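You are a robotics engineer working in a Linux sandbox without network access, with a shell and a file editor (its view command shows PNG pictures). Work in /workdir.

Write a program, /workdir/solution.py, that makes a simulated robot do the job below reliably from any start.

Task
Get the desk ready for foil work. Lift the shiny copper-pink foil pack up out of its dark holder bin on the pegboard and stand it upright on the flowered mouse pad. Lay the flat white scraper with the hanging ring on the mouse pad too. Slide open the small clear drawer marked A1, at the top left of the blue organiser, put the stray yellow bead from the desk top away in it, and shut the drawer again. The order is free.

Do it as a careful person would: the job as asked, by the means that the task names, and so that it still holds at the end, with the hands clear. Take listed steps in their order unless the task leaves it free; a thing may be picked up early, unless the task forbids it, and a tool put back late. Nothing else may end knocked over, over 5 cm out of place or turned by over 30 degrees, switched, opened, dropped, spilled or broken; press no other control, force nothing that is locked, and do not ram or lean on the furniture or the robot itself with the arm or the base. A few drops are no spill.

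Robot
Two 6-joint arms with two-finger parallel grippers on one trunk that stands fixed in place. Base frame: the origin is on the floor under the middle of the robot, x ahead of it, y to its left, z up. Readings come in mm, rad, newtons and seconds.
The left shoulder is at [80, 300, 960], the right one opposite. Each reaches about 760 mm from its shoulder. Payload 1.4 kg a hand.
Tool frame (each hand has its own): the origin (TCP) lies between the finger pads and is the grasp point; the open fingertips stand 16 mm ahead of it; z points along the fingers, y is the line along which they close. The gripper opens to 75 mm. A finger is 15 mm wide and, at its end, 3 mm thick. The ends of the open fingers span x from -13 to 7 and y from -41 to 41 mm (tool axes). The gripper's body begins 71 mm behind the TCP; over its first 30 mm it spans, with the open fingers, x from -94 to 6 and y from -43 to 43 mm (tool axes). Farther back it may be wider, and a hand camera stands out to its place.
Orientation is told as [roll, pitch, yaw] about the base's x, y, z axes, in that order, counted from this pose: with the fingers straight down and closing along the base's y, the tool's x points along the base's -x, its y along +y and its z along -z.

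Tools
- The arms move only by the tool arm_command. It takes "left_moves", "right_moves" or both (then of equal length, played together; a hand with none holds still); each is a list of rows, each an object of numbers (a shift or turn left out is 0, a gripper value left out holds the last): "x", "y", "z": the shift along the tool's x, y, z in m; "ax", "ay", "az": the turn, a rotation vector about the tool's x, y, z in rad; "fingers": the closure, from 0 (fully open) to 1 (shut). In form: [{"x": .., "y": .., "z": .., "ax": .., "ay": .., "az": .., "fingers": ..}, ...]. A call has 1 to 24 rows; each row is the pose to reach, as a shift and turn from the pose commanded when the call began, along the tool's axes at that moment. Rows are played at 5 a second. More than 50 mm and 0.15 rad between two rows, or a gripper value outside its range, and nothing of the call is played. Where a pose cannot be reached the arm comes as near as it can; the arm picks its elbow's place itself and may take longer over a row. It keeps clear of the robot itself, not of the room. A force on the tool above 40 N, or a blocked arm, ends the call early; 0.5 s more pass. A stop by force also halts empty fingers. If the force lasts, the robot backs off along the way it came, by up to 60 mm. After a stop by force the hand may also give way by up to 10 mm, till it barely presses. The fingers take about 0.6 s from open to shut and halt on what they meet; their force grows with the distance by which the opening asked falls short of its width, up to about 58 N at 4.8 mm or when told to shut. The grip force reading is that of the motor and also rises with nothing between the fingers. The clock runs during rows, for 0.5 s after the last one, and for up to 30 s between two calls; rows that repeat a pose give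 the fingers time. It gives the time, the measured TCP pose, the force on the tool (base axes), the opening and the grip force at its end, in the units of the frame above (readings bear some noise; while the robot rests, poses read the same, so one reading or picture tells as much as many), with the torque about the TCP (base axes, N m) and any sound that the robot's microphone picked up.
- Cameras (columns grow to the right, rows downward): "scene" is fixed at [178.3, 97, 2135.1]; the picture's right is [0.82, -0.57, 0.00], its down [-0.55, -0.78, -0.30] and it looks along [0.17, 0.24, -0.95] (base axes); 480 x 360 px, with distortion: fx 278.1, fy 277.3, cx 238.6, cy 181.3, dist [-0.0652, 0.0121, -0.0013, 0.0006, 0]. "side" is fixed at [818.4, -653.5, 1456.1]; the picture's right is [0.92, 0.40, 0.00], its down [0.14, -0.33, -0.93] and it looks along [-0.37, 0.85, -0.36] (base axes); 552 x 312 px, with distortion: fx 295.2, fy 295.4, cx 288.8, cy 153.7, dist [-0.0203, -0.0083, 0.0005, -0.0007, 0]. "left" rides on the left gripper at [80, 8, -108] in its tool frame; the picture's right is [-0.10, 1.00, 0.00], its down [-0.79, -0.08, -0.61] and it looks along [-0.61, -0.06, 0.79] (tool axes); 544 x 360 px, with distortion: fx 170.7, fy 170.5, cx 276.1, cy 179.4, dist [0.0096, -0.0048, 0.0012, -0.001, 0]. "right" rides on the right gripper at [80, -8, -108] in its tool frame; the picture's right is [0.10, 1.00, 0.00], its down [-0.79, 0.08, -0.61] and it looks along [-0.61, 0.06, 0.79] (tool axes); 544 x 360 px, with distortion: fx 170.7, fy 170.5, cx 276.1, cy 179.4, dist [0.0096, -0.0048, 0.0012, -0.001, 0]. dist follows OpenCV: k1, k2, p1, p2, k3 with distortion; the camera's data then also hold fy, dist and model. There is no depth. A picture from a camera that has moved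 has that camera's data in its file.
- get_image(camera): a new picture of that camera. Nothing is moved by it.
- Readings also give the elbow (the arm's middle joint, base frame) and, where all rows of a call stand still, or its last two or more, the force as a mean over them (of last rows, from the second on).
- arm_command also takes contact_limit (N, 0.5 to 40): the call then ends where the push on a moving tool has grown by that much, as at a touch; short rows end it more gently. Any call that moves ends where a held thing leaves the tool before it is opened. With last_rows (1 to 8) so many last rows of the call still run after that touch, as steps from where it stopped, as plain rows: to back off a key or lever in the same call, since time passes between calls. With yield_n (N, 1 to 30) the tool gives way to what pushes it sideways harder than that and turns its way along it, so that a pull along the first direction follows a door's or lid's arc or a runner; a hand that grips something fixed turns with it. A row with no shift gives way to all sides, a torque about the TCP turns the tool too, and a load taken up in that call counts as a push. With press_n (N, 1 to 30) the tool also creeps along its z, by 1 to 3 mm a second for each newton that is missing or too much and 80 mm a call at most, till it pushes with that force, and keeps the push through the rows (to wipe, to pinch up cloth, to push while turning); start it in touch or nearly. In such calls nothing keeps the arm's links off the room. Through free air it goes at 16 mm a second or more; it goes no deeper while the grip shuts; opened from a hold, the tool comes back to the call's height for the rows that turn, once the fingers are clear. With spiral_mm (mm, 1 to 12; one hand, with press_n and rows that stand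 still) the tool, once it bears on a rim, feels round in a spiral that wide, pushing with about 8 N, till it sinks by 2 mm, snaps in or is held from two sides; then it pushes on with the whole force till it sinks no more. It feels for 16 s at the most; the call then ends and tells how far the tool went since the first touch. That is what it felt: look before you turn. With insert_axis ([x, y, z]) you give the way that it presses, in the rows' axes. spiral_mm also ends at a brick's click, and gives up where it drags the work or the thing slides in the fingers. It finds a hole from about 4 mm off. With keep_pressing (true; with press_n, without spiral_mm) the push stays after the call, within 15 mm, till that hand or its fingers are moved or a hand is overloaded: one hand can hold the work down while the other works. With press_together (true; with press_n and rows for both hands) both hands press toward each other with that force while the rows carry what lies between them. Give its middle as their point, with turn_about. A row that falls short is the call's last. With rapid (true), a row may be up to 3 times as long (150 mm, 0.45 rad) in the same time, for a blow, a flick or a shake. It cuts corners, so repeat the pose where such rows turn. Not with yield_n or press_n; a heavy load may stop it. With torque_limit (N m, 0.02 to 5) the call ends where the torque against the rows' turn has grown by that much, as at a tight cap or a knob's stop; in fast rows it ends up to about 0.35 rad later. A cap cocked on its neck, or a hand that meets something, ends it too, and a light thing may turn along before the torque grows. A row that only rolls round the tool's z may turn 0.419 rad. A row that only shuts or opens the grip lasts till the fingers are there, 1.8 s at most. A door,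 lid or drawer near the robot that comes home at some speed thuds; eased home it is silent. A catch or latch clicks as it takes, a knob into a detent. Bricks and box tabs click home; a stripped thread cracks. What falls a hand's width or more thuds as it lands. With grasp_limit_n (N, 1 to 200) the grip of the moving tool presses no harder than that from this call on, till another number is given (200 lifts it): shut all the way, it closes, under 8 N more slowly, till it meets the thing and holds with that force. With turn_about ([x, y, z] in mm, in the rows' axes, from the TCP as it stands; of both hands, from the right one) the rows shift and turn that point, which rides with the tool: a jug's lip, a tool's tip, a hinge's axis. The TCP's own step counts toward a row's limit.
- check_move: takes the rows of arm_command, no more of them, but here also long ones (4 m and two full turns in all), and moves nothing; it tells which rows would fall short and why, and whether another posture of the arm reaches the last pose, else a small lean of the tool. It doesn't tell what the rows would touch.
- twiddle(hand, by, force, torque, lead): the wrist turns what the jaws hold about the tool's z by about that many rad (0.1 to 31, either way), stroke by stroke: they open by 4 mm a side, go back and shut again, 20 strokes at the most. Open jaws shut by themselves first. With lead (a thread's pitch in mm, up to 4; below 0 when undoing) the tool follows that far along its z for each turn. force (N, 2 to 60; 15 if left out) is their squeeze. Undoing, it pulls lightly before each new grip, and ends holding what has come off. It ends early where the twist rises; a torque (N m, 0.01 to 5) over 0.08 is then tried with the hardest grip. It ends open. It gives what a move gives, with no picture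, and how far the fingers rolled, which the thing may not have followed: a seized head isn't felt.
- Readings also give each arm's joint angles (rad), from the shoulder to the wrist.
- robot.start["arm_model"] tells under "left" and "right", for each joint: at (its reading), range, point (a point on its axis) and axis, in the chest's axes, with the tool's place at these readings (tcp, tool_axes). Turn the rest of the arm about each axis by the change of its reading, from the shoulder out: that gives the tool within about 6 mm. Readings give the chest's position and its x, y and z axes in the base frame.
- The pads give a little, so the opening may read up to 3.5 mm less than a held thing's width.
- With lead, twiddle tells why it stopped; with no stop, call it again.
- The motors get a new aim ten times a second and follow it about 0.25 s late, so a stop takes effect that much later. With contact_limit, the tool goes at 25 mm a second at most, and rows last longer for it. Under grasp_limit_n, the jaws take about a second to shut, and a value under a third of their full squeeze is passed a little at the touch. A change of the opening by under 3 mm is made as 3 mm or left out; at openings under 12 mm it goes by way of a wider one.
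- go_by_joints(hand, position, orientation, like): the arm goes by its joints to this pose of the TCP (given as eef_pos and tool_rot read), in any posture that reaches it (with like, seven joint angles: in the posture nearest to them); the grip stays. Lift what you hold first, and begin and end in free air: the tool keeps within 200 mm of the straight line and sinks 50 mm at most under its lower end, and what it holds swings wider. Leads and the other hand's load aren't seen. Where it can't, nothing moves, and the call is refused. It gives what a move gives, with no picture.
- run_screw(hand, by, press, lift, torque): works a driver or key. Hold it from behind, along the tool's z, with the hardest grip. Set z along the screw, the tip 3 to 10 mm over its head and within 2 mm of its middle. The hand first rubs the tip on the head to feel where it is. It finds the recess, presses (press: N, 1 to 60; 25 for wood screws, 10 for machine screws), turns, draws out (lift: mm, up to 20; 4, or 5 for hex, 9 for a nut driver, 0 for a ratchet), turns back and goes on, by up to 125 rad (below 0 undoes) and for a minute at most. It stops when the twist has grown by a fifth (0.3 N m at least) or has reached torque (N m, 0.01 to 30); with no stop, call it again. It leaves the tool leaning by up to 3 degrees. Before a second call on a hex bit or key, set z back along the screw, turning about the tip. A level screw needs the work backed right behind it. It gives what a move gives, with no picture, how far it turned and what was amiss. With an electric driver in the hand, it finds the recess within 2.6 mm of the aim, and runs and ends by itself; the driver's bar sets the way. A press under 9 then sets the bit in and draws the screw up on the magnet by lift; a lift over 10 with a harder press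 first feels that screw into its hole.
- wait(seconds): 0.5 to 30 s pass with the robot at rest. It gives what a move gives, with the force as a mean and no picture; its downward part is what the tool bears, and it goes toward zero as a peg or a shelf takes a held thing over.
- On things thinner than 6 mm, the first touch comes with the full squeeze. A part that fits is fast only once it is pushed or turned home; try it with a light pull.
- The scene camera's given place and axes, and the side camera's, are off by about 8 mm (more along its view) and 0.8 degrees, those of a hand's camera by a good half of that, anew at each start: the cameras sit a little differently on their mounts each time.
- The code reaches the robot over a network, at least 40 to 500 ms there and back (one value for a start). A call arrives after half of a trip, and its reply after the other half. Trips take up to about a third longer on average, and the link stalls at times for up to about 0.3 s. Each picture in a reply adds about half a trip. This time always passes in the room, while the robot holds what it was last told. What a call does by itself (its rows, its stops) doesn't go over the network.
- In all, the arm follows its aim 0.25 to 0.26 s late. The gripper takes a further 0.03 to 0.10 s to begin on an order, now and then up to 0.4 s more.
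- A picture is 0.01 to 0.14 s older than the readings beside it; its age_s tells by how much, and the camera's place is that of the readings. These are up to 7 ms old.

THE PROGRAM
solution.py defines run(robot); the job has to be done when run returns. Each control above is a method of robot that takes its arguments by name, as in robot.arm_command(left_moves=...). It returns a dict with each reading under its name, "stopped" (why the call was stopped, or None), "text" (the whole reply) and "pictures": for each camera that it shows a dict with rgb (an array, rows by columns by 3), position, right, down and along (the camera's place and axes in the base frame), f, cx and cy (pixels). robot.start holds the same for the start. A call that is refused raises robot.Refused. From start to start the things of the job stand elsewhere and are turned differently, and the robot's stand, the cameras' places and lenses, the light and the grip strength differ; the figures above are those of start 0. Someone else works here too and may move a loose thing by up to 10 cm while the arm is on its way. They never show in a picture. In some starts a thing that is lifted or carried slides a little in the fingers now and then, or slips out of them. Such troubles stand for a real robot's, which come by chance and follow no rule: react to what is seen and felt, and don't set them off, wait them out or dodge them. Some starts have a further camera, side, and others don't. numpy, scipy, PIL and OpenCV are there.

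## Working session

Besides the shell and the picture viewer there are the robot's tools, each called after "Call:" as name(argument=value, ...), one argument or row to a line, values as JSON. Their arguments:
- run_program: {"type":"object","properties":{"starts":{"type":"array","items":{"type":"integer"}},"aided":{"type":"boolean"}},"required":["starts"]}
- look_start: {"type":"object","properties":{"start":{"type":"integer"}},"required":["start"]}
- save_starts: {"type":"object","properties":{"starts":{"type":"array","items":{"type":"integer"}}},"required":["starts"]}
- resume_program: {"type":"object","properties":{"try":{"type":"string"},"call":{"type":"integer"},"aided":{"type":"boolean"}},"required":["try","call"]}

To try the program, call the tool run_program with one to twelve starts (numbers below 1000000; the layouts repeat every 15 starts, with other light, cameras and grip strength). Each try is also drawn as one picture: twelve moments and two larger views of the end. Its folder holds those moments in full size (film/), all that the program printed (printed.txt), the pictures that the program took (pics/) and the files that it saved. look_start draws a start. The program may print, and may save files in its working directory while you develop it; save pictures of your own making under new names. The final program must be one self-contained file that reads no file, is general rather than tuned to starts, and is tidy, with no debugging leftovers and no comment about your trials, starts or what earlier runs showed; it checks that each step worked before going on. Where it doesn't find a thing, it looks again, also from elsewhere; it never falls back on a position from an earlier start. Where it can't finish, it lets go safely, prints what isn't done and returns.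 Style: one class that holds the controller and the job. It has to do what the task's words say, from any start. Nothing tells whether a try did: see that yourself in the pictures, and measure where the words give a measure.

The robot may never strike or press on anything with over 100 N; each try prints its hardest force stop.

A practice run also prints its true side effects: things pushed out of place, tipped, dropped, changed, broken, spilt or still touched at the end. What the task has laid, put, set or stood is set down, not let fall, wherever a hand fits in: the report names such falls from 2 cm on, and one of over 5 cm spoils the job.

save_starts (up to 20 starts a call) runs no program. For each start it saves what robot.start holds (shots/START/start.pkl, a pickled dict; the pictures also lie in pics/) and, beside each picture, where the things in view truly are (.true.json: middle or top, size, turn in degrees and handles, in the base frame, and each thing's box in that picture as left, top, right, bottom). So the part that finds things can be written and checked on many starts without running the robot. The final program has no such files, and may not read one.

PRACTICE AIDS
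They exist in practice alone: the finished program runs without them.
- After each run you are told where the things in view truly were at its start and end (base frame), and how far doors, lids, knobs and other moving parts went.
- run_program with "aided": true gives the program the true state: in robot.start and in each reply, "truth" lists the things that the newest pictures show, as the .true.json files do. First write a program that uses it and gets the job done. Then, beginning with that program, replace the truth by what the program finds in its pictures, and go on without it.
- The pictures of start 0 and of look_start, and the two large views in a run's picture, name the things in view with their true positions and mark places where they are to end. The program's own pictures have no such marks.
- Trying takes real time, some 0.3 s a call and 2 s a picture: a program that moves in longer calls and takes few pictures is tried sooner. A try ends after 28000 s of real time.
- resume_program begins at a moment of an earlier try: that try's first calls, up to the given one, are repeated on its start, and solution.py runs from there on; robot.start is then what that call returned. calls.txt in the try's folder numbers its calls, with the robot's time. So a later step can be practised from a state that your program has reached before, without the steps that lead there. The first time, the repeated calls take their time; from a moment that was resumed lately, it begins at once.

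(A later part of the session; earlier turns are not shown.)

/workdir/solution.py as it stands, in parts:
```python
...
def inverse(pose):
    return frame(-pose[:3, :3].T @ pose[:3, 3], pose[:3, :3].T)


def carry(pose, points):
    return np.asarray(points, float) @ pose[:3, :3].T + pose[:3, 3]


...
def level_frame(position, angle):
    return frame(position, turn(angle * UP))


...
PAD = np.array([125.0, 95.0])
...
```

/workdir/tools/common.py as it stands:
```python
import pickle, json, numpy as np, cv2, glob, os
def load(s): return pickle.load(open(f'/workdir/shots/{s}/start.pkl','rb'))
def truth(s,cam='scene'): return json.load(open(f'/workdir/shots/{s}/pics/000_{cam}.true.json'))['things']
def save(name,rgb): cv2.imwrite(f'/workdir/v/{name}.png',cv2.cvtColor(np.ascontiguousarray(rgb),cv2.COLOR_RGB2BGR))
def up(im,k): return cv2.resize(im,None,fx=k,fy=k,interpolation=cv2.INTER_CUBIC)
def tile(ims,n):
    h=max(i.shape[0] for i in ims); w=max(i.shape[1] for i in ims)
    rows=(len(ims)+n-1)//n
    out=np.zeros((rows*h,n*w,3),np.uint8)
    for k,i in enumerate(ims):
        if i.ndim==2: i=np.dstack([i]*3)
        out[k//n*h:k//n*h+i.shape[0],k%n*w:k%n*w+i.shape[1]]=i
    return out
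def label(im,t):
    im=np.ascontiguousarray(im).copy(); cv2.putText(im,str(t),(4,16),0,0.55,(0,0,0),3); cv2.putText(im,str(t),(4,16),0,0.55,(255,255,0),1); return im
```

Call:
run_program(
  starts=[331,332,333,334,335,336,337],
)

```text
start 331: the program ran to its end; ended at 284 s after 293 calls; force stops 0; side effects: none; picture: runs/034_start331/film.png
truly, at the start (base frame, mm): foil flake pack middle [391.0, 729.0, 1244.0], turned -45.0 degrees; mouse pad middle [500.0, -30.0, 736.0], turned -107.0 degrees; scraper middle [432.0, 291.0, 739.0], turned -45.0 degrees; bead organiser drawer middle [660.0, 354.0, 907.0], slid to 0.0 (shut 0.0, open 101.0); chunky bead middle [303.0, 199.0, 743.0], turned 138.0 degrees; hand cream tube middle [624.0, 331.0, 1000.0], turned -61.0 degrees; bead organiser drawer middle [660.0, 354.0, 858.0], slid to 0.0 (shut 0.0, open 101.0); two-way radio volume knob middle [563.0, 514.0, 883.0], turned to 0.0 degrees (shut 0.0, open 120.0); two-way radio middle [604.0, 467.0, 872.0], turned -49.0 degrees; bead organiser drawer middle [660.0, 354.0, 809.0], slid to 0.0 (shut 0.0, open 101.0); two-way radio middle [555.0, 524.0, 872.0], turned -49.0 degrees; two-way radio talk button middle [536.0, 545.0, 837.0], slid to -0.0 (shut 0.0, open 3.0); spray glue can middle [686.0, -255.0, 870.0], turned -45.0 degrees; two-way radio volume knob middle [515.0, 570.0, 883.0], turned to 0.0 degrees (shut 0.0, open 120.0); bead organiser drawer middle [660.0, 354.0, 760.0], slid to 0.0 (shut 0.0, open 101.0); bead organiser drawer middle [697.0, 287.0, 907.0], slid to 0.0 (shut 0.0, open 101.0)
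truly, at the end (base frame, mm): foil flake pack middle [474.0, -52.0, 803.0], turned -131.0 degrees; mouse pad middle [500.0, -30.0, 736.0], turned -107.0 degrees; scraper middle [523.0, 33.0, 742.0], turned -107.0 degrees; bead organiser drawer middle [660.0, 354.0, 907.0], slid to 0.0 (shut 0.0, open 101.0); chunky bead middle [651.0, 350.0, 907.0], turned -168.0 degrees; spray glue can middle [686.0, -255.0, 870.0], turned -45.0 degrees; sealed snap tub middle [732.0, -329.0, 834.0], turned -48.0 degrees; hand cream tube middle [624.0, 331.0, 1000.0], turned -61.0 degrees; sealed snap tub middle [732.0, -329.0, 768.0], turned -43.0 degrees; hand gel bottle middle [693.0, 203.0, 1003.0], turned -45.0 degrees; bead tube middle [641.0, 351.0, 808.0], turned 30.0 degrees; bead organiser drawer middle [660.0, 354.0, 858.0], slid to 0.0 (shut 0.0, open 101.0); bead tube middle [678.0, 284.0, 857.0], turned 30.0 degrees; bead organiser drawer middle [697.0, 287.0, 907.0], slid to 0.0 (shut 0.0, open 101.0); two-way radio middle [604.0, 467.0, 872.0], turned -49.0 degrees; bead organiser drawer middle [660.0, 354.0, 809.0], slid to 0.0 (shut 0.0, open 101.0)
truly, parts that move: bead organiser drawer slides from 0 (shut) to 101 (open) mm: 0 at the start, 0 to 88.5 on the way, 0 at the end; two-way radio volume knob turns from 0 (shut) to 120 (open) degrees: 0 at the start, 0 to 0 on the way, 0 at the end; two-way radio talk button slides from 0 (shut) to 3 (open) mm: -0 at the start, -0 to -0 on the way, -0 at the end; two-way radio volume knob turns from 0 (shut) to 120 (open) degrees: 0 at the start, 0 to 0 on the way, 0 at the end; two-way radio volume knob turns from 0 (shut) to 120 (open) degrees: 0 at the start, 0 to 0 on the way, 0 at the end; two-way radio volume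 knob turns from 0 (shut) to 120 (open) degrees: 0 at the start, 0 to 0 on the way, 0 at the end; pliers moving handle turns from 0 (shut) to 35 (open) degrees: -0 at the start, -0 to -0 on the way, -0 at the end
The desk is ready.

start 332: the program ran to its end; ended at 281 s after 288 calls; force stops 0; side effects: none; picture: runs/034_start332/film.png
truly, at the start (base frame, mm): foil flake pack middle [391.0, 658.0, 1244.0], turned -45.0 degrees; mouse pad middle [516.0, -58.0, 736.0], turned 112.0 degrees; scraper middle [432.0, 220.0, 739.0], turned -45.0 degrees; bead organiser drawer middle [660.0, 283.0, 907.0], slid to 0.0 (shut 0.0, open 101.0); chunky bead middle [328.0, 78.0, 743.0], turned 62.0 degrees; two-way radio volume knob middle [563.0, 443.0, 883.0], turned to 0.0 degrees (shut 0.0, open 120.0); two-way radio talk button middle [536.0, 474.0, 837.0], slid to -0.0 (shut 0.0, open 3.0); two-way radio middle [555.0, 453.0, 872.0], turned -49.0 degrees; two-way radio volume knob middle [515.0, 499.0, 883.0], turned to 0.0 degrees (shut 0.0, open 120.0); two-way radio middle [604.0, 396.0, 872.0], turned -49.0 degrees; two-way radio middle [506.0, 509.0, 872.0], turned -49.0 degrees; two-way radio talk button middle [488.0, 530.0, 837.0], slid to -0.0 (shut 0.0, open 3.0); hand cream tube middle [624.0, 260.0, 1000.0], turned -61.0 degrees; radio charger middle [530.0, 481.0, 757.0], turned -49.0 degrees; bead organiser drawer middle [660.0, 283.0, 858.0], slid to 0.0 (shut 0.0, open 101.0); bead organiser drawer middle [660.0, 283.0, 809.0], slid to 0.0 (shut 0.0, open 101.0)
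truly, at the end (base frame, mm): foil flake pack middle [560.0, -99.0, 803.0], turned -89.0 degrees; mouse pad middle [516.0, -58.0, 736.0], turned 112.0 degrees; scraper middle [473.0, -77.0, 742.0], turned -159.0 degrees; bead organiser drawer middle [660.0, 283.0, 907.0], slid to 0.0 (shut 0.0, open 101.0); spray glue can middle [686.0, -325.0, 870.0], turned -45.0 degrees; hand cream tube middle [624.0, 260.0, 1000.0], turned -61.0 degrees; sealed snap tub middle [732.0, -400.0, 834.0], turned -48.0 degrees; sealed snap tub middle [732.0, -400.0, 768.0], turned -43.0 degrees; two-way radio middle [555.0, 453.0, 872.0], turned -49.0 degrees; two-way radio middle [604.0, 396.0, 872.0], turned -49.0 degrees; two-way radio middle [506.0, 509.0, 872.0], turned -49.0 degrees; bead organiser drawer middle [660.0, 283.0, 858.0], slid to 0.0 (shut 0.0, open 101.0); bead organiser drawer middle [660.0, 283.0, 809.0], slid to 0.0 (shut 0.0, open 101.0); two-way radio middle [457.0, 565.0, 872.0], turned -49.0 degrees; bead organiser drawer middle [697.0, 216.0, 907.0], slid to 0.0 (shut 0.0, open 101.0); radio charger middle [530.0, 481.0, 757.0], turned -49.0 degrees
truly, parts that move: bead organiser drawer slides from 0 (shut) to 101 (open) mm: 0 at the start, 0 to 87 on the way, 0 at the end; two-way radio volume knob turns from 0 (shut) to 120 (open) degrees: 0 at the start, 0 to 0 on the way, 0 at the end; two-way radio talk button slides from 0 (shut) to 3 (open) mm: -0 at the start, -0 to -0 on the way, -0 at the end; two-way radio volume knob turns from 0 (shut) to 120 (open) degrees: 0 at the start, 0 to 0 on the way, 0 at the end; two-way radio volume knob turns from 0 (shut) to 120 (open) degrees: 0 at the start, 0 to 0 on the way, 0 at the end; two-way radio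 volume knob turns from 0 (shut) to 120 (open) degrees: 0 at the start, 0 to 0 on the way, 0 at the end; two-way radio volume knob turns from 0 (shut) to 120 (open) degrees: 0 at the start, 0 to 0 on the way, 0 at the end
The desk is ready.

start 333: the program ran to its end; ended at 296 s after 294 calls; force stops 0; side effects: none; picture: runs/034_start333/film.png
truly, at the start (base frame, mm): foil flake pack middle [391.0, 588.0, 1244.0], turned -45.0 degrees; mouse pad middle [447.0, -127.0, 736.0], turned -131.0 degrees; scraper middle [432.0, 150.0, 739.0], turned -45.0 degrees; bead organiser drawer middle [660.0, 212.0, 907.0], slid to 0.0 (shut 0.0, open 101.0); chunky bead middle [412.0, 45.0, 743.0], turned -148.0 degrees; bead organiser top row first drawer top [661.0, 213.0, 897.0], turned -61.0 degrees; two-way radio middle [506.0, 438.0, 872.0], turned -49.0 degrees; two-way radio talk button middle [488.0, 459.0, 837.0], slid to -0.0 (shut 0.0, open 3.0); two-way radio middle [555.0, 382.0, 872.0], turned -49.0 degrees; two-way radio volume knob middle [465.0, 485.0, 883.0], turned to 0.0 degrees (shut 0.0, open 120.0); two-way radio talk button middle [585.0, 347.0, 837.0], slid to -0.0 (shut 0.0, open 3.0); two-way radio middle [457.0, 495.0, 872.0], turned -49.0 degrees; radio charger middle [530.0, 410.0, 757.0], turned -49.0 degrees; two-way radio middle [604.0, 326.0, 872.0], turned -49.0 degrees; two-way radio talk button middle [438.0, 516.0, 837.0], slid to -0.0 (shut 0.0, open 3.0); hand cream tube middle [624.0, 189.0, 1000.0], turned -61.0 degrees
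truly, at the end (base frame, mm): foil flake pack middle [416.0, -133.0, 803.0], turned -141.0 degrees; mouse pad middle [447.0, -127.0, 736.0], turned -131.0 degrees; scraper middle [496.0, -79.0, 742.0], turned -131.0 degrees; bead organiser drawer middle [660.0, 212.0, 907.0], slid to 0.0 (shut 0.0, open 101.0); chunky bead middle [648.0, 208.0, 907.0], turned -84.0 degrees; bead organiser top row first drawer top [661.0, 213.0, 897.0], turned -61.0 degrees; spray glue can middle [686.0, -396.0, 870.0], turned -45.0 degrees; two-way radio middle [506.0, 438.0, 872.0], turned -49.0 degrees; hand cream tube middle [624.0, 189.0, 1000.0], turned -61.0 degrees; two-way radio middle [555.0, 382.0, 872.0], turned -49.0 degrees; two-way radio middle [457.0, 495.0, 872.0], turned -49.0 degrees; two-way radio middle [604.0, 326.0, 872.0], turned -49.0 degrees; radio charger middle [530.0, 410.0, 757.0], turned -49.0 degrees; sealed snap tub middle [732.0, -470.0, 834.0], turned -48.0 degrees; washi tape middle [530.0, 449.0, 1187.0], turned -45.0 degrees; bead organiser drawer middle [660.0, 212.0, 858.0], slid to 0.0 (shut 0.0, open 101.0)
truly, parts that move: bead organiser drawer slides from 0 (shut) to 101 (open) mm: 0 at the start, 0 to 86.9 on the way, 0 at the end; two-way radio talk button slides from 0 (shut) to 3 (open) mm: -0 at the start, -0 to -0 on the way, -0 at the end; two-way radio volume knob turns from 0 (shut) to 120 (open) degrees: 0 at the start, 0 to 0 on the way, 0 at the end; two-way radio volume knob turns from 0 (shut) to 120 (open) degrees: 0 at the start, 0 to 0 on the way, 0 at the end; two-way radio volume knob turns from 0 (shut) to 120 (open) degrees: 0 at the start, 0 to 0 on the way, 0 at the end; vinyl plotter go button slides from 0 (shut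) to 3 (open) mm: -0 at the start, -0 to -0 on the way, -0 at the end; two-way radio volume knob turns from 0 (shut) to 120 (open) degrees: 0 at the start, 0 to 0 on the way, 0 at the end; two-way radio volume knob turns from 0 (shut) to 120 (open) degrees: 0 at the start, 0 to 0 on the way, 0 at the end
The desk is ready.

start 334: the program ran to its end; ended at 383 s after 286 calls; force stops 0; side effects: none; picture: runs/034_start334/film.png
truly, at the start (base frame, mm): foil flake pack middle [379.0, 652.0, 1244.0], turned 132.0 degrees; mouse pad middle [478.0, -27.0, 736.0], turned 172.0 degrees; scraper middle [432.0, 220.0, 739.0], turned -45.0 degrees; bead organiser drawer middle [660.0, 283.0, 907.0], slid to 0.0 (shut 0.0, open 101.0); chunky bead middle [305.0, 103.0, 743.0], turned -138.0 degrees; bead organiser top row first drawer top [661.0, 284.0, 897.0], turned -61.0 degrees; two-way radio middle [555.0, 453.0, 872.0], turned -49.0 degrees; two-way radio volume knob middle [515.0, 499.0, 883.0], turned to 0.0 degrees (shut 0.0, open 120.0); two-way radio middle [604.0, 396.0, 872.0], turned -49.0 degrees; two-way radio middle [506.0, 509.0, 872.0], turned -49.0 degrees; two-way radio talk button middle [488.0, 530.0, 837.0], slid to -0.0 (shut 0.0, open 3.0); hand cream tube middle [624.0, 260.0, 1000.0], turned -61.0 degrees; radio charger middle [530.0, 481.0, 757.0], turned -49.0 degrees; two-way radio volume knob middle [465.0, 556.0, 883.0], turned to 0.0 degrees (shut 0.0, open 120.0); bead organiser drawer middle [660.0, 283.0, 858.0], slid to 0.0 (shut 0.0, open 101.0); bead organiser drawer middle [660.0, 283.0, 809.0], slid to 0.0 (shut 0.0, open 101.0)
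truly, at the end (base frame, mm): foil flake pack middle [423.0, -70.0, 803.0], turned 4.0 degrees; mouse pad middle [478.0, -27.0, 736.0], turned 172.0 degrees; scraper middle [491.0, 12.0, 742.0], turned -98.0 degrees; bead organiser drawer middle [660.0, 283.0, 907.0], slid to 0.0 (shut 0.0, open 101.0); chunky bead middle [650.0, 279.0, 907.0], turned -44.0 degrees; bead organiser top row first drawer top [661.0, 284.0, 897.0], turned -61.0 degrees; spray glue can middle [686.0, -325.0, 870.0], turned -45.0 degrees; hand cream tube middle [624.0, 260.0, 1000.0], turned -61.0 degrees; sealed snap tub middle [732.0, -400.0, 834.0], turned -48.0 degrees; sealed snap tub middle [732.0, -400.0, 768.0], turned -43.0 degrees; bead tube middle [641.0, 280.0, 857.0], turned 30.0 degrees; two-way radio middle [555.0, 453.0, 872.0], turned -49.0 degrees; two-way radio middle [506.0, 509.0, 872.0], turned -49.0 degrees; two-way radio middle [604.0, 396.0, 872.0], turned -49.0 degrees; bead organiser drawer middle [660.0, 283.0, 858.0], slid to 0.0 (shut 0.0, open 101.0); bead tube middle [641.0, 280.0, 808.0], turned 30.0 degrees
truly, parts that move: bead organiser drawer slides from 0 (shut) to 101 (open) mm: 0 at the start, 0 to 86.7 on the way, 0 at the end; two-way radio volume knob turns from 0 (shut) to 120 (open) degrees: 0 at the start, 0 to 0 on the way, 0 at the end; two-way radio talk button slides from 0 (shut) to 3 (open) mm: -0 at the start, -0 to -0 on the way, -0 at the end; two-way radio volume knob turns from 0 (shut) to 120 (open) degrees: 0 at the start, 0 to 0 on the way, 0 at the end; two-way radio volume knob turns from 0 (shut) to 120 (open) degrees: 0 at the start, 0 to 0 on the way, 0 at the end; two-way radio volume knob turns from 0 (shut) to 120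 (open) degrees: 0 at the start, 0 to 0 on the way, 0 at the end; two-way radio volume knob turns from 0 (shut) to 120 (open) degrees: 0 at the start, 0 to 0 on the way, 0 at the end
The desk is ready.

start 335: the program ran to its end; ended at 288 s after 295 calls; force stops 0; side effects: none; picture: runs/034_start335/film.png
truly, at the start (base frame, mm): foil flake pack middle [462.0, 658.0, 1244.0], turned -45.0 degrees; mouse pad middle [608.0, -133.0, 736.0], turned 124.0 degrees; scraper middle [503.0, 220.0, 739.0], turned -45.0 degrees; bead organiser drawer middle [731.0, 283.0, 907.0], slid to 0.0 (shut 0.0, open 101.0); chunky bead middle [461.0, 52.0, 743.0], turned -146.0 degrees; bead organiser top row first drawer top [732.0, 284.0, 897.0], turned -61.0 degrees; two-way radio volume knob middle [585.0, 499.0, 883.0], turned to 0.0 degrees (shut 0.0, open 120.0); two-way radio middle [625.0, 453.0, 872.0], turned -49.0 degrees; two-way radio middle [577.0, 509.0, 872.0], turned -49.0 degrees; two-way radio talk button middle [558.0, 530.0, 837.0], slid to -0.0 (shut 0.0, open 3.0); two-way radio volume knob middle [536.0, 556.0, 883.0], turned to 0.0 degrees (shut 0.0, open 120.0); two-way radio volume knob middle [683.0, 386.0, 883.0], turned to 0.0 degrees (shut 0.0, open 120.0); two-way radio middle [675.0, 396.0, 872.0], turned -49.0 degrees; radio charger middle [601.0, 481.0, 757.0], turned -49.0 degrees; two-way radio middle [528.0, 565.0, 872.0], turned -49.0 degrees; two-way radio talk button middle [509.0, 586.0, 837.0], slid to -0.0 (shut 0.0, open 3.0)
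truly, at the end (base frame, mm): foil flake pack middle [602.0, -78.0, 803.0], turned -85.0 degrees; mouse pad middle [608.0, -133.0, 736.0], turned 124.0 degrees; scraper middle [549.0, -130.0, 742.0], turned -146.0 degrees; bead organiser drawer middle [731.0, 283.0, 907.0], slid to 0.0 (shut 0.0, open 101.0); chunky bead middle [724.0, 286.0, 907.0], turned -90.0 degrees; bead organiser top row first drawer top [732.0, 284.0, 897.0], turned -61.0 degrees; spray glue can middle [757.0, -325.0, 870.0], turned -45.0 degrees; hand cream tube middle [695.0, 260.0, 1000.0], turned -61.0 degrees; two-way radio middle [577.0, 509.0, 872.0], turned -49.0 degrees; two-way radio middle [625.0, 453.0, 872.0], turned -49.0 degrees; sealed snap tub middle [803.0, -400.0, 834.0], turned -48.0 degrees; two-way radio middle [528.0, 565.0, 872.0], turned -49.0 degrees; sealed snap tub middle [803.0, -400.0, 768.0], turned -43.0 degrees; two-way radio middle [675.0, 396.0, 872.0], turned -49.0 degrees; bead organiser drawer middle [731.0, 283.0, 858.0], slid to 0.0 (shut 0.0, open 101.0); radio charger middle [601.0, 481.0, 757.0], turned -49.0 degrees
truly, parts that move: bead organiser drawer slides from 0 (shut) to 101 (open) mm: 0 at the start, 0 to 87 on the way, 0 at the end; two-way radio volume knob turns from 0 (shut) to 120 (open) degrees: 0 at the start, 0 to 0 on the way, 0 at the end; two-way radio talk button slides from 0 (shut) to 3 (open) mm: -0 at the start, -0 to -0 on the way, -0 at the end; two-way radio volume knob turns from 0 (shut) to 120 (open) degrees: 0 at the start, 0 to 0 on the way, 0 at the end; two-way radio volume knob turns from 0 (shut) to 120 (open) degrees: 0 at the start, 0 to 0 on the way, 0 at the end; vinyl plotter go button slides from 0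 (shut) to 3 (open) mm: -0 at the start, -0 to -0 on the way, -0 at the end; two-way radio volume knob turns from 0 (shut) to 120 (open) degrees: 0 at the start, 0 to 0 on the way, 0 at the end; vinyl plotter load button slides from 0 (shut) to 3 (open) mm: -0 at the start, -0 to -0 on the way, -0 at the end
The desk is ready.

start 336: the program ran to its end; ended at 347 s after 285 calls; force stops 0; side effects: none; picture: runs/034_start336/film.png
truly, at the start (base frame, mm): foil flake pack middle [426.0, 694.0, 1244.0], turned -45.0 degrees; mouse pad middle [574.0, -34.0, 736.0], turned 131.0 degrees; scraper middle [468.0, 256.0, 739.0], turned -45.0 degrees; bead organiser drawer middle [696.0, 318.0, 907.0], slid to 0.0 (shut 0.0, open 101.0); chunky bead middle [360.0, 67.0, 743.0], turned 78.0 degrees; two-way radio volume knob middle [598.0, 478.0, 883.0], turned to 0.0 degrees (shut 0.0, open 120.0); two-way radio talk button middle [572.0, 509.0, 837.0], slid to -0.0 (shut 0.0, open 3.0); two-way radio volume knob middle [648.0, 422.0, 883.0], turned to 0.0 degrees (shut 0.0, open 120.0); two-way radio middle [590.0, 488.0, 872.0], turned -49.0 degrees; two-way radio volume knob middle [550.0, 534.0, 883.0], turned to 0.0 degrees (shut 0.0, open 120.0); two-way radio middle [639.0, 432.0, 872.0], turned -49.0 degrees; hand cream tube middle [660.0, 295.0, 1000.0], turned -61.0 degrees; two-way radio middle [541.0, 544.0, 872.0], turned -49.0 degrees; bead organiser drawer middle [696.0, 318.0, 858.0], slid to 0.0 (shut 0.0, open 101.0); two-way radio talk button middle [523.0, 565.0, 837.0], slid to -0.0 (shut 0.0, open 3.0); radio charger middle [566.0, 516.0, 757.0], turned -49.0 degrees
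truly, at the end (base frame, mm): foil flake pack middle [641.0, -81.0, 803.0], turned -143.0 degrees; mouse pad middle [573.0, -35.0, 736.0], turned 132.0 degrees; scraper middle [516.0, -37.0, 742.0], turned -138.0 degrees; bead organiser drawer middle [696.0, 318.0, 907.0], slid to 0.1 (shut 0.0, open 101.0); spray glue can middle [721.0, -290.0, 870.0], turned -45.0 degrees; hand cream tube middle [660.0, 295.0, 1000.0], turned -61.0 degrees; sealed snap tub middle [767.0, -364.0, 834.0], turned -48.0 degrees; sealed snap tub middle [767.0, -364.0, 768.0], turned -43.0 degrees; two-way radio volume knob middle [598.0, 478.0, 883.0], turned to 0.0 degrees (shut 0.0, open 120.0); two-way radio volume knob middle [550.0, 534.0, 883.0], turned to 0.0 degrees (shut 0.0, open 120.0); vinyl plotter go button middle [346.0, 622.0, 882.0], slid to -0.0 (shut 0.0, open 3.0); two-way radio volume knob middle [648.0, 422.0, 883.0], turned to 0.0 degrees (shut 0.0, open 120.0); two-way radio middle [590.0, 488.0, 872.0], turned -49.0 degrees; bead organiser drawer middle [696.0, 318.0, 858.0], slid to 0.0 (shut 0.0, open 101.0); two-way radio volume knob middle [501.0, 591.0, 883.0], turned to 0.0 degrees (shut 0.0, open 120.0); two-way radio middle [639.0, 432.0, 872.0], turned -49.0 degrees
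truly, parts that move: bead organiser drawer slides from 0 (shut) to 101 (open) mm: 0 at the start, 0 to 87.7 on the way, 0 at the end; two-way radio volume knob turns from 0 (shut) to 120 (open) degrees: 0 at the start, 0 to 0 on the way, 0 at the end; two-way radio talk button slides from 0 (shut) to 3 (open) mm: -0 at the start, -0 to -0 on the way, -0 at the end; two-way radio volume knob turns from 0 (shut) to 120 (open) degrees: 0 at the start, 0 to 0 on the way, 0 at the end; two-way radio volume knob turns from 0 (shut) to 120 (open) degrees: 0 at the start, 0 to 0 on the way, 0 at the end; vinyl plotter go button slides from 0 (shut) to 3 (open) mm: -0 at the start, -0 to -0 on the way, -0 at the end; two-way radio volume knob turns from 0 (shut) to 120 (open) degrees: 0 at the start, 0 to 0 on the way, 0 at the end; two-way radio volume knob turns from 0 (shut) to 120 (open) degrees: 0 at the start, 0 to 0 on the way, 0 at the end
The desk is ready.

start 337: the program ran to its end; ended at 347 s after 294 calls; force stops 0; side effects: none; picture: runs/034_start337/film.png
truly, at the start (base frame, mm): foil flake pack middle [356.0, 694.0, 1244.0], turned -45.0 degrees; mouse pad middle [521.0, -5.0, 736.0], turned -40.0 degrees; scraper middle [397.0, 256.0, 739.0], turned -45.0 degrees; bead organiser drawer middle [625.0, 318.0, 907.0], slid to 0.0 (shut 0.0, open 101.0); chunky bead middle [306.0, 15.0, 743.0], turned -50.0 degrees; hand cream tube middle [589.0, 295.0, 1000.0], turned -61.0 degrees; two-way radio middle [568.0, 432.0, 872.0], turned -49.0 degrees; bead organiser drawer middle [625.0, 318.0, 858.0], slid to 0.0 (shut 0.0, open 101.0); two-way radio middle [519.0, 488.0, 872.0], turned -49.0 degrees; two-way radio talk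 button middle [501.0, 509.0, 837.0], slid to -0.0 (shut 0.0, open 3.0); bead organiser drawer middle [625.0, 318.0, 809.0], slid to 0.0 (shut 0.0, open 101.0); two-way radio volume knob middle [479.0, 534.0, 883.0], turned to 0.0 degrees (shut 0.0, open 120.0); spray glue can middle [651.0, -290.0, 870.0], turned -45.0 degrees; bead organiser drawer middle [625.0, 318.0, 760.0], slid to 0.0 (shut 0.0, open 101.0); two-way radio middle [471.0, 544.0, 872.0], turned -49.0 degrees; bead organiser drawer middle [662.0, 252.0, 907.0], slid to 0.0 (shut 0.0, open 101.0)
truly, at the end (base frame, mm): foil flake pack middle [479.0, 63.0, 803.0], turned -121.0 degrees; mouse pad middle [521.0, -5.0, 736.0], turned -40.0 degrees; scraper middle [496.0, -42.0, 742.0], turned -130.0 degrees; bead organiser drawer middle [625.0, 319.0, 907.0], slid to 0.0 (shut 0.0, open 101.0); spray glue can middle [651.0, -290.0, 870.0], turned -45.0 degrees; hand cream tube middle [589.0, 295.0, 1000.0], turned -61.0 degrees; sealed snap tub middle [697.0, -364.0, 834.0], turned -48.0 degrees; sealed snap tub middle [697.0, -364.0, 768.0], turned -43.0 degrees; bead organiser drawer middle [625.0, 319.0, 858.0], slid to 0.0 (shut 0.0, open 101.0); hand gel bottle middle [657.0, 168.0, 1003.0], turned -45.0 degrees; two-way radio middle [568.0, 432.0, 872.0], turned -49.0 degrees; bead organiser drawer middle [662.0, 252.0, 907.0], slid to 0.0 (shut 0.0, open 101.0); two-way radio middle [519.0, 488.0, 872.0], turned -49.0 degrees; bead organiser drawer middle [625.0, 319.0, 809.0], slid to 0.0 (shut 0.0, open 101.0); bead organiser drawer middle [662.0, 252.0, 858.0], slid to 0.0 (shut 0.0, open 101.0); bead tube middle [643.0, 248.0, 808.0], turned 28.0 degrees
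truly, parts that move: bead organiser drawer slides from 0 (shut) to 101 (open) mm: 0 at the start, 0 to 88.7 on the way, 0 at the end; two-way radio talk button slides from 0 (shut) to 3 (open) mm: -0 at the start, -0 to -0 on the way, -0 at the end; two-way radio volume knob turns from 0 (shut) to 120 (open) degrees: 0 at the start, 0 to 0 on the way, 0 at the end; two-way radio volume knob turns from 0 (shut) to 120 (open) degrees: 0 at the start, 0 to 0 on the way, 0 at the end; two-way radio volume knob turns from 0 (shut) to 120 (open) degrees: 0 at the start, 0 to 0 on the way, 0 at the end; two-way radio volume knob turns from 0 (shut) to 120 (open) degrees: 0 at the start, 0 to 0 on the way, 0 at the end; pliers moving handle turns from 0 (shut) to 35 (open) degrees: -0 at the start, -0 to -0 on the way, -0 at the end
The desk is ready.
```

```bash
cd /workdir; md5sum solution.py; cat > tools/k12.py <<'E'
from lib import *
import json
END={323:((384,-16,-134),(460,-26,154),(482,11,-115)),324:((440,-152,-140),(450,-132,-141),(504,-83,-141)),325:((512,-91,-132),(543,-78,-114),(573,-15,-114)),
326:((464,-167,-139),(494,-153,65),(526,-89,-116)),327:((559,32,-119),(523,26,-123),(487,-36,-124)),328:((567,-18,97),(551,-73,105),(505,-87,-163)),
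329:((502,-66,-171),(559,-34,-12),(568,9,-101)),330:((517,-29,-127),(480,-21,-152),(418,-57,-152)),331:((474,-52,-131),(500,-30,-107),(523,33,-107)),
332:((560,-99,-89),(516,-58,112),(473,-77,-159)),333:((416,-133,-141),(447,-127,-131),(496,-79,-131)),334:((423,-70,4),(478,-27,172),(491,12,-98)),
335:((602,-78,-85),(608,-133,124),(549,-130,-146)),336:((641,-81,-143),(573,-35,132),(516,-37,-138)),337:((479,63,-121),(521,-5,-40),(496,-42,-130))}
F=lambda a: level_frame((a[0],a[1],0),np.radians(a[2])); S=np.array([(1,1,0),(1,-1,0),(-1,1,0),(-1,-1,0)])
for s,(p,pad,sc) in END.items():
    room=lambda pts: np.min(PAD-np.abs(carry(inverse(F(pad)),pts)[:,:2]))
    print(s,'pack',round(room(carry(F(p),S*[30,12.5,0]))),'scraper',round(room(carry(F(sc),S*[15,58,0]))),end=' | ')
print()
ims=[]
for s in (324,326,329,332,336,337):
    run=glob.glob(f'/workdir/runs/03[34]_start{s}')[0]; fs=sorted(glob.glob(run+'/pics/*_left.png'))[1:]
    J=[json.load(open(f[:-4]+'.json')) for f in fs]; P=np.array([j['position'] for j in J])
    ref=P[np.argmax([(j['position'][2]<1100)*j['position'][2] for j in J[18:50]])+18]
    ks=[k for k in range(1,len(fs),2) if np.linalg.norm(P[k]-ref)<22]
    for k in (ks[-2],ks[-1]): ims.append(label(cv2.imread(fs[k])[60:240,170:370,::-1][::-1,::-1].copy(),f'{s} call {fs[k][-12:-9]}'))
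save('a',tile(ims,6))
run='/workdir/runs/033_start330/pics/'
save('b',tile([label(up(cv2.imread(run+f'{n}_left.png')[20:240,130:420,::-1],1.3)[::-1,::-1].copy(),str(n)) for n in (185,192,211,224,231,248)],3))
E
cd tools; python k12.py
```

```text
708fb2d3487dd671722dd5a51ebe0d5a  solution.py
323 pack 31 scraper 36 | 324 pack 73 scraper 33 | 325 pack 51 scraper 35 | 326 pack 50 scraper 35 | 327 pack 54 scraper 33 | 328 pack 45 scraper 30 | 329 pack 29 scraper 35 | 330 pack 47 scraper 34 | 331 pack 53 scraper 33 | 332 pack 38 scraper 32 | 333 pack 58 scraper 32 | 334 pack 26 scraper 40 | 335 pack 44 scraper 32 | 336 pack 30 scraper 30 | 337 pack 32 scraper 36 | Traceback (most recent call last):
  File "/workdir/tools/k12.py", line 19, in <module>
    for k in (ks[-2],ks[-1]): ims.append(label(cv2.imread(fs[k])[60:240,170:370,::-1][::-1,::-1].copy(),f'{s} call {fs[k][-12:-9]}'))
              ~~^^^^
IndexError: list index out of range
```

View /workdir/v/a.png

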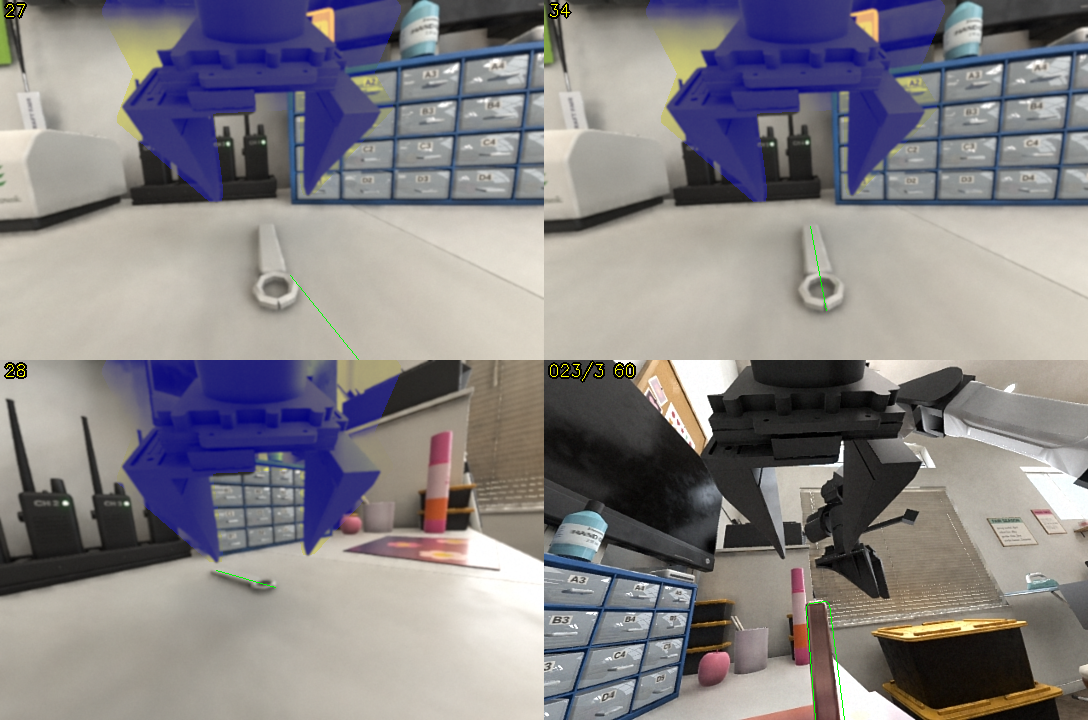

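View /workdir/v/b.png

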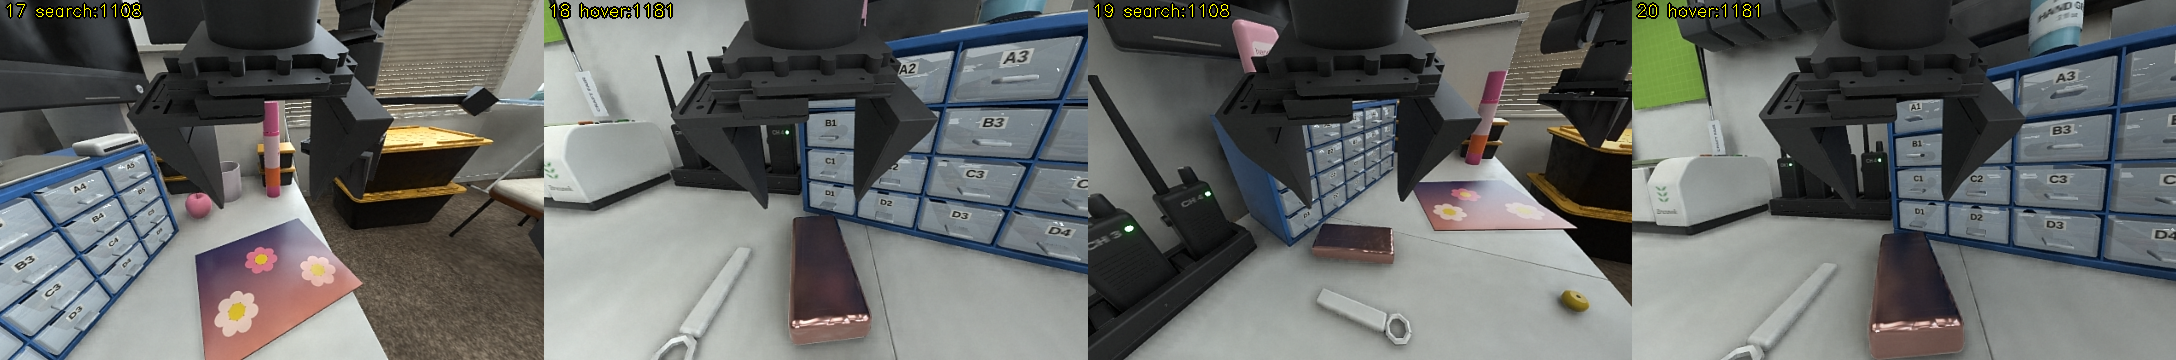

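```bash
cd /workdir && md5sum solution.py && cat tools/k12.py && ls runs | tail -20 && ls runs/033_start330/pics | head -100 && cat runs/033_start330/printed.txt
```

```text
708fb2d3487dd671722dd5a51ebe0d5a  solution.py
from lib import *
import json
END={323:((384,-16,-134),(460,-26,154),(482,11,-115)),324:((440,-152,-140),(450,-132,-141),(504,-83,-141)),325:((512,-91,-132),(543,-78,-114),(573,-15,-114)),
326:((464,-167,-139),(494,-153,65),(526,-89,-116)),327:((559,32,-119),(523,26,-123),(487,-36,-124)),328:((567,-18,97),(551,-73,105),(505,-87,-163)),
329:((502,-66,-171),(559,-34,-12),(568,9,-101)),330:((517,-29,-127),(480,-21,-152),(418,-57,-152)),331:((474,-52,-131),(500,-30,-107),(523,33,-107)),
332:((560,-99,-89),(516,-58,112),(473,-77,-159)),333:((416,-133,-141),(447,-127,-131),(496,-79,-131)),334:((423,-70,4),(478,-27,172),(491,12,-98)),
335:((602,-78,-85),(608,-133,124),(549,-130,-146)),336:((641,-81,-143),(573,-35,132),(516,-37,-138)),337:((479,63,-121),(521,-5,-40),(496,-42,-130))}
F=lambda a: level_frame((a[0],a[1],0),np.radians(a[2])); S=np.array([(1,1,0),(1,-1,0),(-1,1,0),(-1,-1,0)])
for s,(p,pad,sc) in END.items():
    room=lambda pts: np.min(PAD-np.abs(carry(inverse(F(pad)),pts)[:,:2]))
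    print(s,'pack',round(room(carry(F(p),S*[30,12.5,0]))),'scraper',round(room(carry(F(sc),S*[15,58,0]))),end=' | ')
print()
ims=[]
for s in (324,326,329,332,336,337):
    run=glob.glob(f'/workdir/runs/03[34]_start{s}')[0]; fs=sorted(glob.glob(run+'/pics/*_left.png'))[1:]
    J=[json.load(open(f[:-4]+'.json')) for f in fs]; P=np.array([j['position'] for j in J])
    ref=P[np.argmax([(j['position'][2]<1100)*j['position'][2] for j in J[18:50]])+18]
    ks=[k for k in range(1,len(fs),2) if np.linalg.norm(P[k]-ref)<22]
    for k in (ks[-2],ks[-1]): ims.append(label(cv2.imread(fs[k])[60:240,170:370,::-1][::-1,::-1].copy(),f'{s} call {fs[k][-12:-9]}'))
save('a',tile(ims,6))
run='/workdir/runs/033_start330/pics/'
save('b',tile([label(up(cv2.imread(run+f'{n}_left.png')[20:240,130:420,::-1],1.3)[::-1,::-1].copy(),str(n)) for n in (185,192,211,224,231,248)],3))
032_start318
032_start319
032_start320
032_start321
032_start322
033_start323
033_start324
033_start325
033_start326
033_start327
033_start328
033_start329
033_start330
034_start331
034_start332
034_start333
034_start334
034_start335
034_start336
034_start337
000_left.json
000_left.png
000_right.json
000_right.png
000_scene.json
000_scene.png
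000_side.json
000_side.png
004_left.json
004_left.png
005_left.json
005_left.png
009_left.json
009_left.png
010_left.json
010_left.png
013_left.json
013_left.png
014_left.json
014_left.png
018_left.json
018_left.png
019_left.json
019_left.png
023_left.json
023_left.png
024_left.json
024_left.png
027_left.json
027_left.png
028_left.json
028_left.png
032_left.json
032_left.png
034_left.json
034_left.png
037_left.json
037_left.png
038_left.json
038_left.png
042_left.json
042_left.png
043_left.json
043_left.png
047_left.json
047_left.png
048_left.json
048_left.png
051_left.json
051_left.png
052_left.json
052_left.png
056_left.json
056_left.png
057_left.json
057_left.png
070_left.json
070_left.png
071_left.json
071_left.png
075_left.json
075_left.png
076_left.json
076_left.png
082_left.json
082_left.png
083_left.json
083_left.png
084_left.json
084_left.png
102_left.json
102_left.png
103_left.json
103_left.png
117_left.json
117_left.png
118_left.json
118_left.png
129_left.json
129_left.png
130_left.json
130_left.png
133_left.json
133_left.png
134_left.json
134_left.png
138_left.json
138_left.png
139_left.json
139_left.png
142_left.json
142_left.png
143_left.json
143_left.png
175_left.json
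175_left.png
176_left.json
176_left.png
180_left.json
180_left.png
lay_scraper: the fingers missed the scraper
The desk is ready.
```

```bash
cd /workdir && grep -n "def " solution.py | sed -n 1,200p; cat tools/lib.py | head -60
```

```text
18:def unit(v):
22:def turn(vector):
26:def turn_of(matrix):
30:def frame(position, axes):
36:def inverse(pose):
40:def carry(pose, points):
44:def nudged(pose, change):
49:def polish(cost, start, steps):
54:def make_view(picture):
64:def picture_shift(first, second):
71:def project(view, camera, points):
85:def rays(view, camera, pixels):
90:def on_level(view, camera, pixels, height):
95:def sample(image, pixels, order=1):
99:def in_picture(view, pixels, margin=2):
104:def outlines(mask, least):
110:def normals(view, camera, points, tangents):
121:def grid_bars():
129:def on_front(cells):
134:def blueness(view):
139:def drawer_fronts(view, level):
154:def grow_grid(view, middles, areas, seed):
186:def front_score(view, camera):
199:def fit_organiser(view, camera, reach=(4, 2.5, 2, 1.5)):
216:        def misses(change):
228:def find_organiser(view):
258:def drawer_travel(view, camera):
284:def finger_edges():
292:def edge_steps(image, pixels, across, span, least):
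303:def fit_mount(views, nominal):
310:    def contrast(change):
320:        def misses(x):
332:def make_chain(model, chest):
339:def links(chain, joints):
349:def forward(chain, joints):
353:def difference(goal, pose):
357:def solve(chain, goal, joints, offsets=0.0, margin=0.03):
373:def heading(angle):
377:def level_frame(position, angle):
381:def fit_offsets(chain, mount, sightings):
387:    def misses(x):
406:def hand_mask(view, mount, opening):
417:def balanced(view):
426:def plan_view(view, image, centre, half, step, height):
438:def find_pad(view, centre, desk):
449:    def score(angle):
475:def yellow_blobs(view):
498:def find_bead(view, level):
512:def band_pass(image, seen):
519:def scraper_pattern():
531:def find_scraper(view, centre, half, level):
545:    def placed(x):
548:    def likeness(x):
575:def copper(view):
586:def pack_outline(view, pose):
600:def fit_pack(view, guess, spread):
611:        def misses(x):
622:def pack_stands(view, pose):
628:def wall_heading(view, towards):
646:def find_shelved_pack(view):
669:def pivoted(pack, pivot, angle):
674:def pack_swing(view, pack, pivot):
681:    def fit(angle):
695:def foil_evidence(view, pad):
722:def silhouette_score(view, evidence, pose):
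736:def find_loose_pack(view, centre, desk, pad):
742:        def placed(x):
745:        def miss(x):
772:def hand(position, yaw, pitch, roll=0.0):
778:def yaw_of(direction):
782:def angles_of(pose):
788:def shifted(pose, shift):
792:def line(start, end, step):
799:def hand_points(opening):
809:def wrist_motor(pose, shoulder):
817:def gap_to_box(points, pose, low, high):
823:def require(condition, trouble):
831:    def __init__(self, robot):
847:    def read(self, reply):
853:    def take_reading(self, pose):
858:    def tool(self):
862:    def as_read(self, pose):
865:    def reachable(self, *poses):
873:    def radial(self, point):
877:    def rows(self, aims, opening=None):
887:    def playable(self, poses):
892:    def play(self, aims, opening=None, **options):
908:    def renew_aim(self):
918:    def go(self, *poses, step=30.0, keep_lead=False, **options):
925:    def settle(self, goal, tolerance=2.0, most=15.0):
938:    def within_reach(self, aim):
941:    def feel(self, goal, way, slack, pace=3.0, firm=9.0, most=24.0, push=17.0, steer=0.4):
965:    def ease_off(self, rise):
973:    def fingers(self, opening, force=200):
976:    def holds(self, width):
979:    def release(self, room):
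983:    def retreat(self):
991:    def clearance(self, pose, opening):
1010:    def route(self, goal, *further):
1028:    def travel(self, goal, **options):
1035:    def snapshot(self):
1042:    def look(self):
1051:    def sight_organiser(self, view):
1063:    def fit_calibration(self):
1072:    def calibrate(self):
1076:        def take_view():
1104:    def desk_views(self):
1112:    def view_of(self, point):
1119:    def search(self, finder, poses):
1130:    def search_desk(self, finder, last_seen):
1134:    def locate(self, name, finder, last_seen):
1139:    def spot_ahead(self, view):
1143:    def see_pad(self, view):
1146:    def see_bead(self, view):
1150:    def see_scraper(self, view):
1154:    def see_pack(self, view):
1163:    def locate_pad(self):
1166:    def survey(self):
1171:    def room_on_pad(self, points):
1177:    def at_desk(self, point, yaw, pitch):
1183:    def free_grasp(self, grasps, opening, others):
1193:    def hover(self, name, thing, finder, choose, opening):
1205:    def pick(self, name, thing, finder, choose, width, half, rise):
1223:    def grip(self, name, thing, half, width, force):
1231:    def set_down(self, place):
1241:    def back_away(self):
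1247:    def set_aside(self, swings=(0, 30, -30)):
1262:    def at_tab(self, depth):
1268:    def inspect_drawer(self):
1282:    def take_tab(self):
1293:    def leave_tab(self):
1298:    def open_drawer(self):
1309:    def shut_drawer(self):
1318:    def bead_in_drawer(self, view):
1323:    def bead_grasp(self, bead, opening):
1330:    def over_floor(self, height):
1336:    def put_bead_in_drawer(self):
1359:    def scraper_places(self, held, margin):
1374:    def scraper_grasp(self, scraper, opening):
1383:    def scraper_on_pad(self):
1388:    def lay_scraper(self):
1405:    def pegboard_views(self):
1410:    def at_pack(pack, pitch, back=0.0):
1417:    def way_out(pack, grasp):
1425:    def take_shelved_pack(self, pack):
1450:    def pack_grasp(self, pack):
1463:    def take_loose_pack(self):
1478:    def pack_place(self):
1496:    def held_by_top(self):
1499:    def pack_on_pad(self):
1503:    def stand_pack(self):
1527:    def tried(self, step):
1535:    def attempt(self, step, tries=5):
1547:    def withdraw(self):
1550:    def run(self):
1567:def run(robot):
import sys; sys.path.insert(0,'/workdir/tools')
from common import *
import time
for f in sorted(glob.glob('/workdir/src/v_*.py'),key=lambda f:(not f.endswith('v_base.py'),f)): exec(compile(open(f).read(),f,'exec'))
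np.set_printoptions(precision=1,suppress=True,linewidth=170)
def logs(pat): 
    for f in sorted(glob.glob(f'/workdir/runs/{pat}/log.pkl')): yield int(f.split('start')[1].split('/')[0]),pickle.load(open(f,'rb'))
def th(T,n): 
    r=[t for t in T if t['name']==n]; return r[0] if r else None
def hd(a): return np.array([np.cos(np.radians(a)),np.sin(np.radians(a)),0])
from kin import rpy,Arm,tool
def nominal(d,h='left'):
    v=make_view(d['pictures'][h]); return inverse(frame(d[h+'_eef_pos'],rpy(d[h+'_tool_rot'])))@v.pose
def calibrated(s,L,only=None,verbose=False):
    "sets l['v'], l['cam'] (calibrated pose), l['tool']"
    d=load(s); nom=nominal(d); ch=make_chain(d['arm_model']['left'],np.array(d['chest position']))
    tips=[[],[]];sight=[]
    for l in L:
        v=l['v']=make_view(l['pic'])
        l['q']=solve(ch,v.pose@inverse(nom),np.array(l['read']['left_joint angles'])[JOINTS])[0]
        c=find_organiser(v) if only is None or l['tag'] in only else None
        l['c']=c
        if c is not None: sight.append((l['q'],c))
    m=fit_mount([l['v'] for l in L if l['read']['left_width']>74.5],nom)
    off,O=fit_offsets(ch,m,sight)
    if verbose: print(s,'mount',m[:3,3]-nom[:3,3],'off',np.degrees(off),'O',O[:3,3],np.degrees(np.arctan2(O[1,0],O[0,0])).round(1),'handle err',carry(O,[37.75,-12,-32])-th(truth(s),'bead organiser drawer')['handles'][0])
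    for l in L: l['tool']=forward(ch,l['q']+off); l['cam']=l['tool']@m
    return off,O,m
exec(compile(open('/workdir/src/w_job.py').read(),'w_job.py','exec'))
def runs(pat):
    for f in sorted(glob.glob(f'/workdir/runs/{pat}/log.pkl')): yield f.split('/')[-2],pickle.load(open(f,'rb'))
def vw(l):
    v=SimpleNamespace(rgb=l['rgb'].astype(np.float32),lens=l['lens'],dist=l['dist'],pose=l['pose'],q=None); v.hidden=hand_mask(v,l['mount'],l['opening']); return v
```

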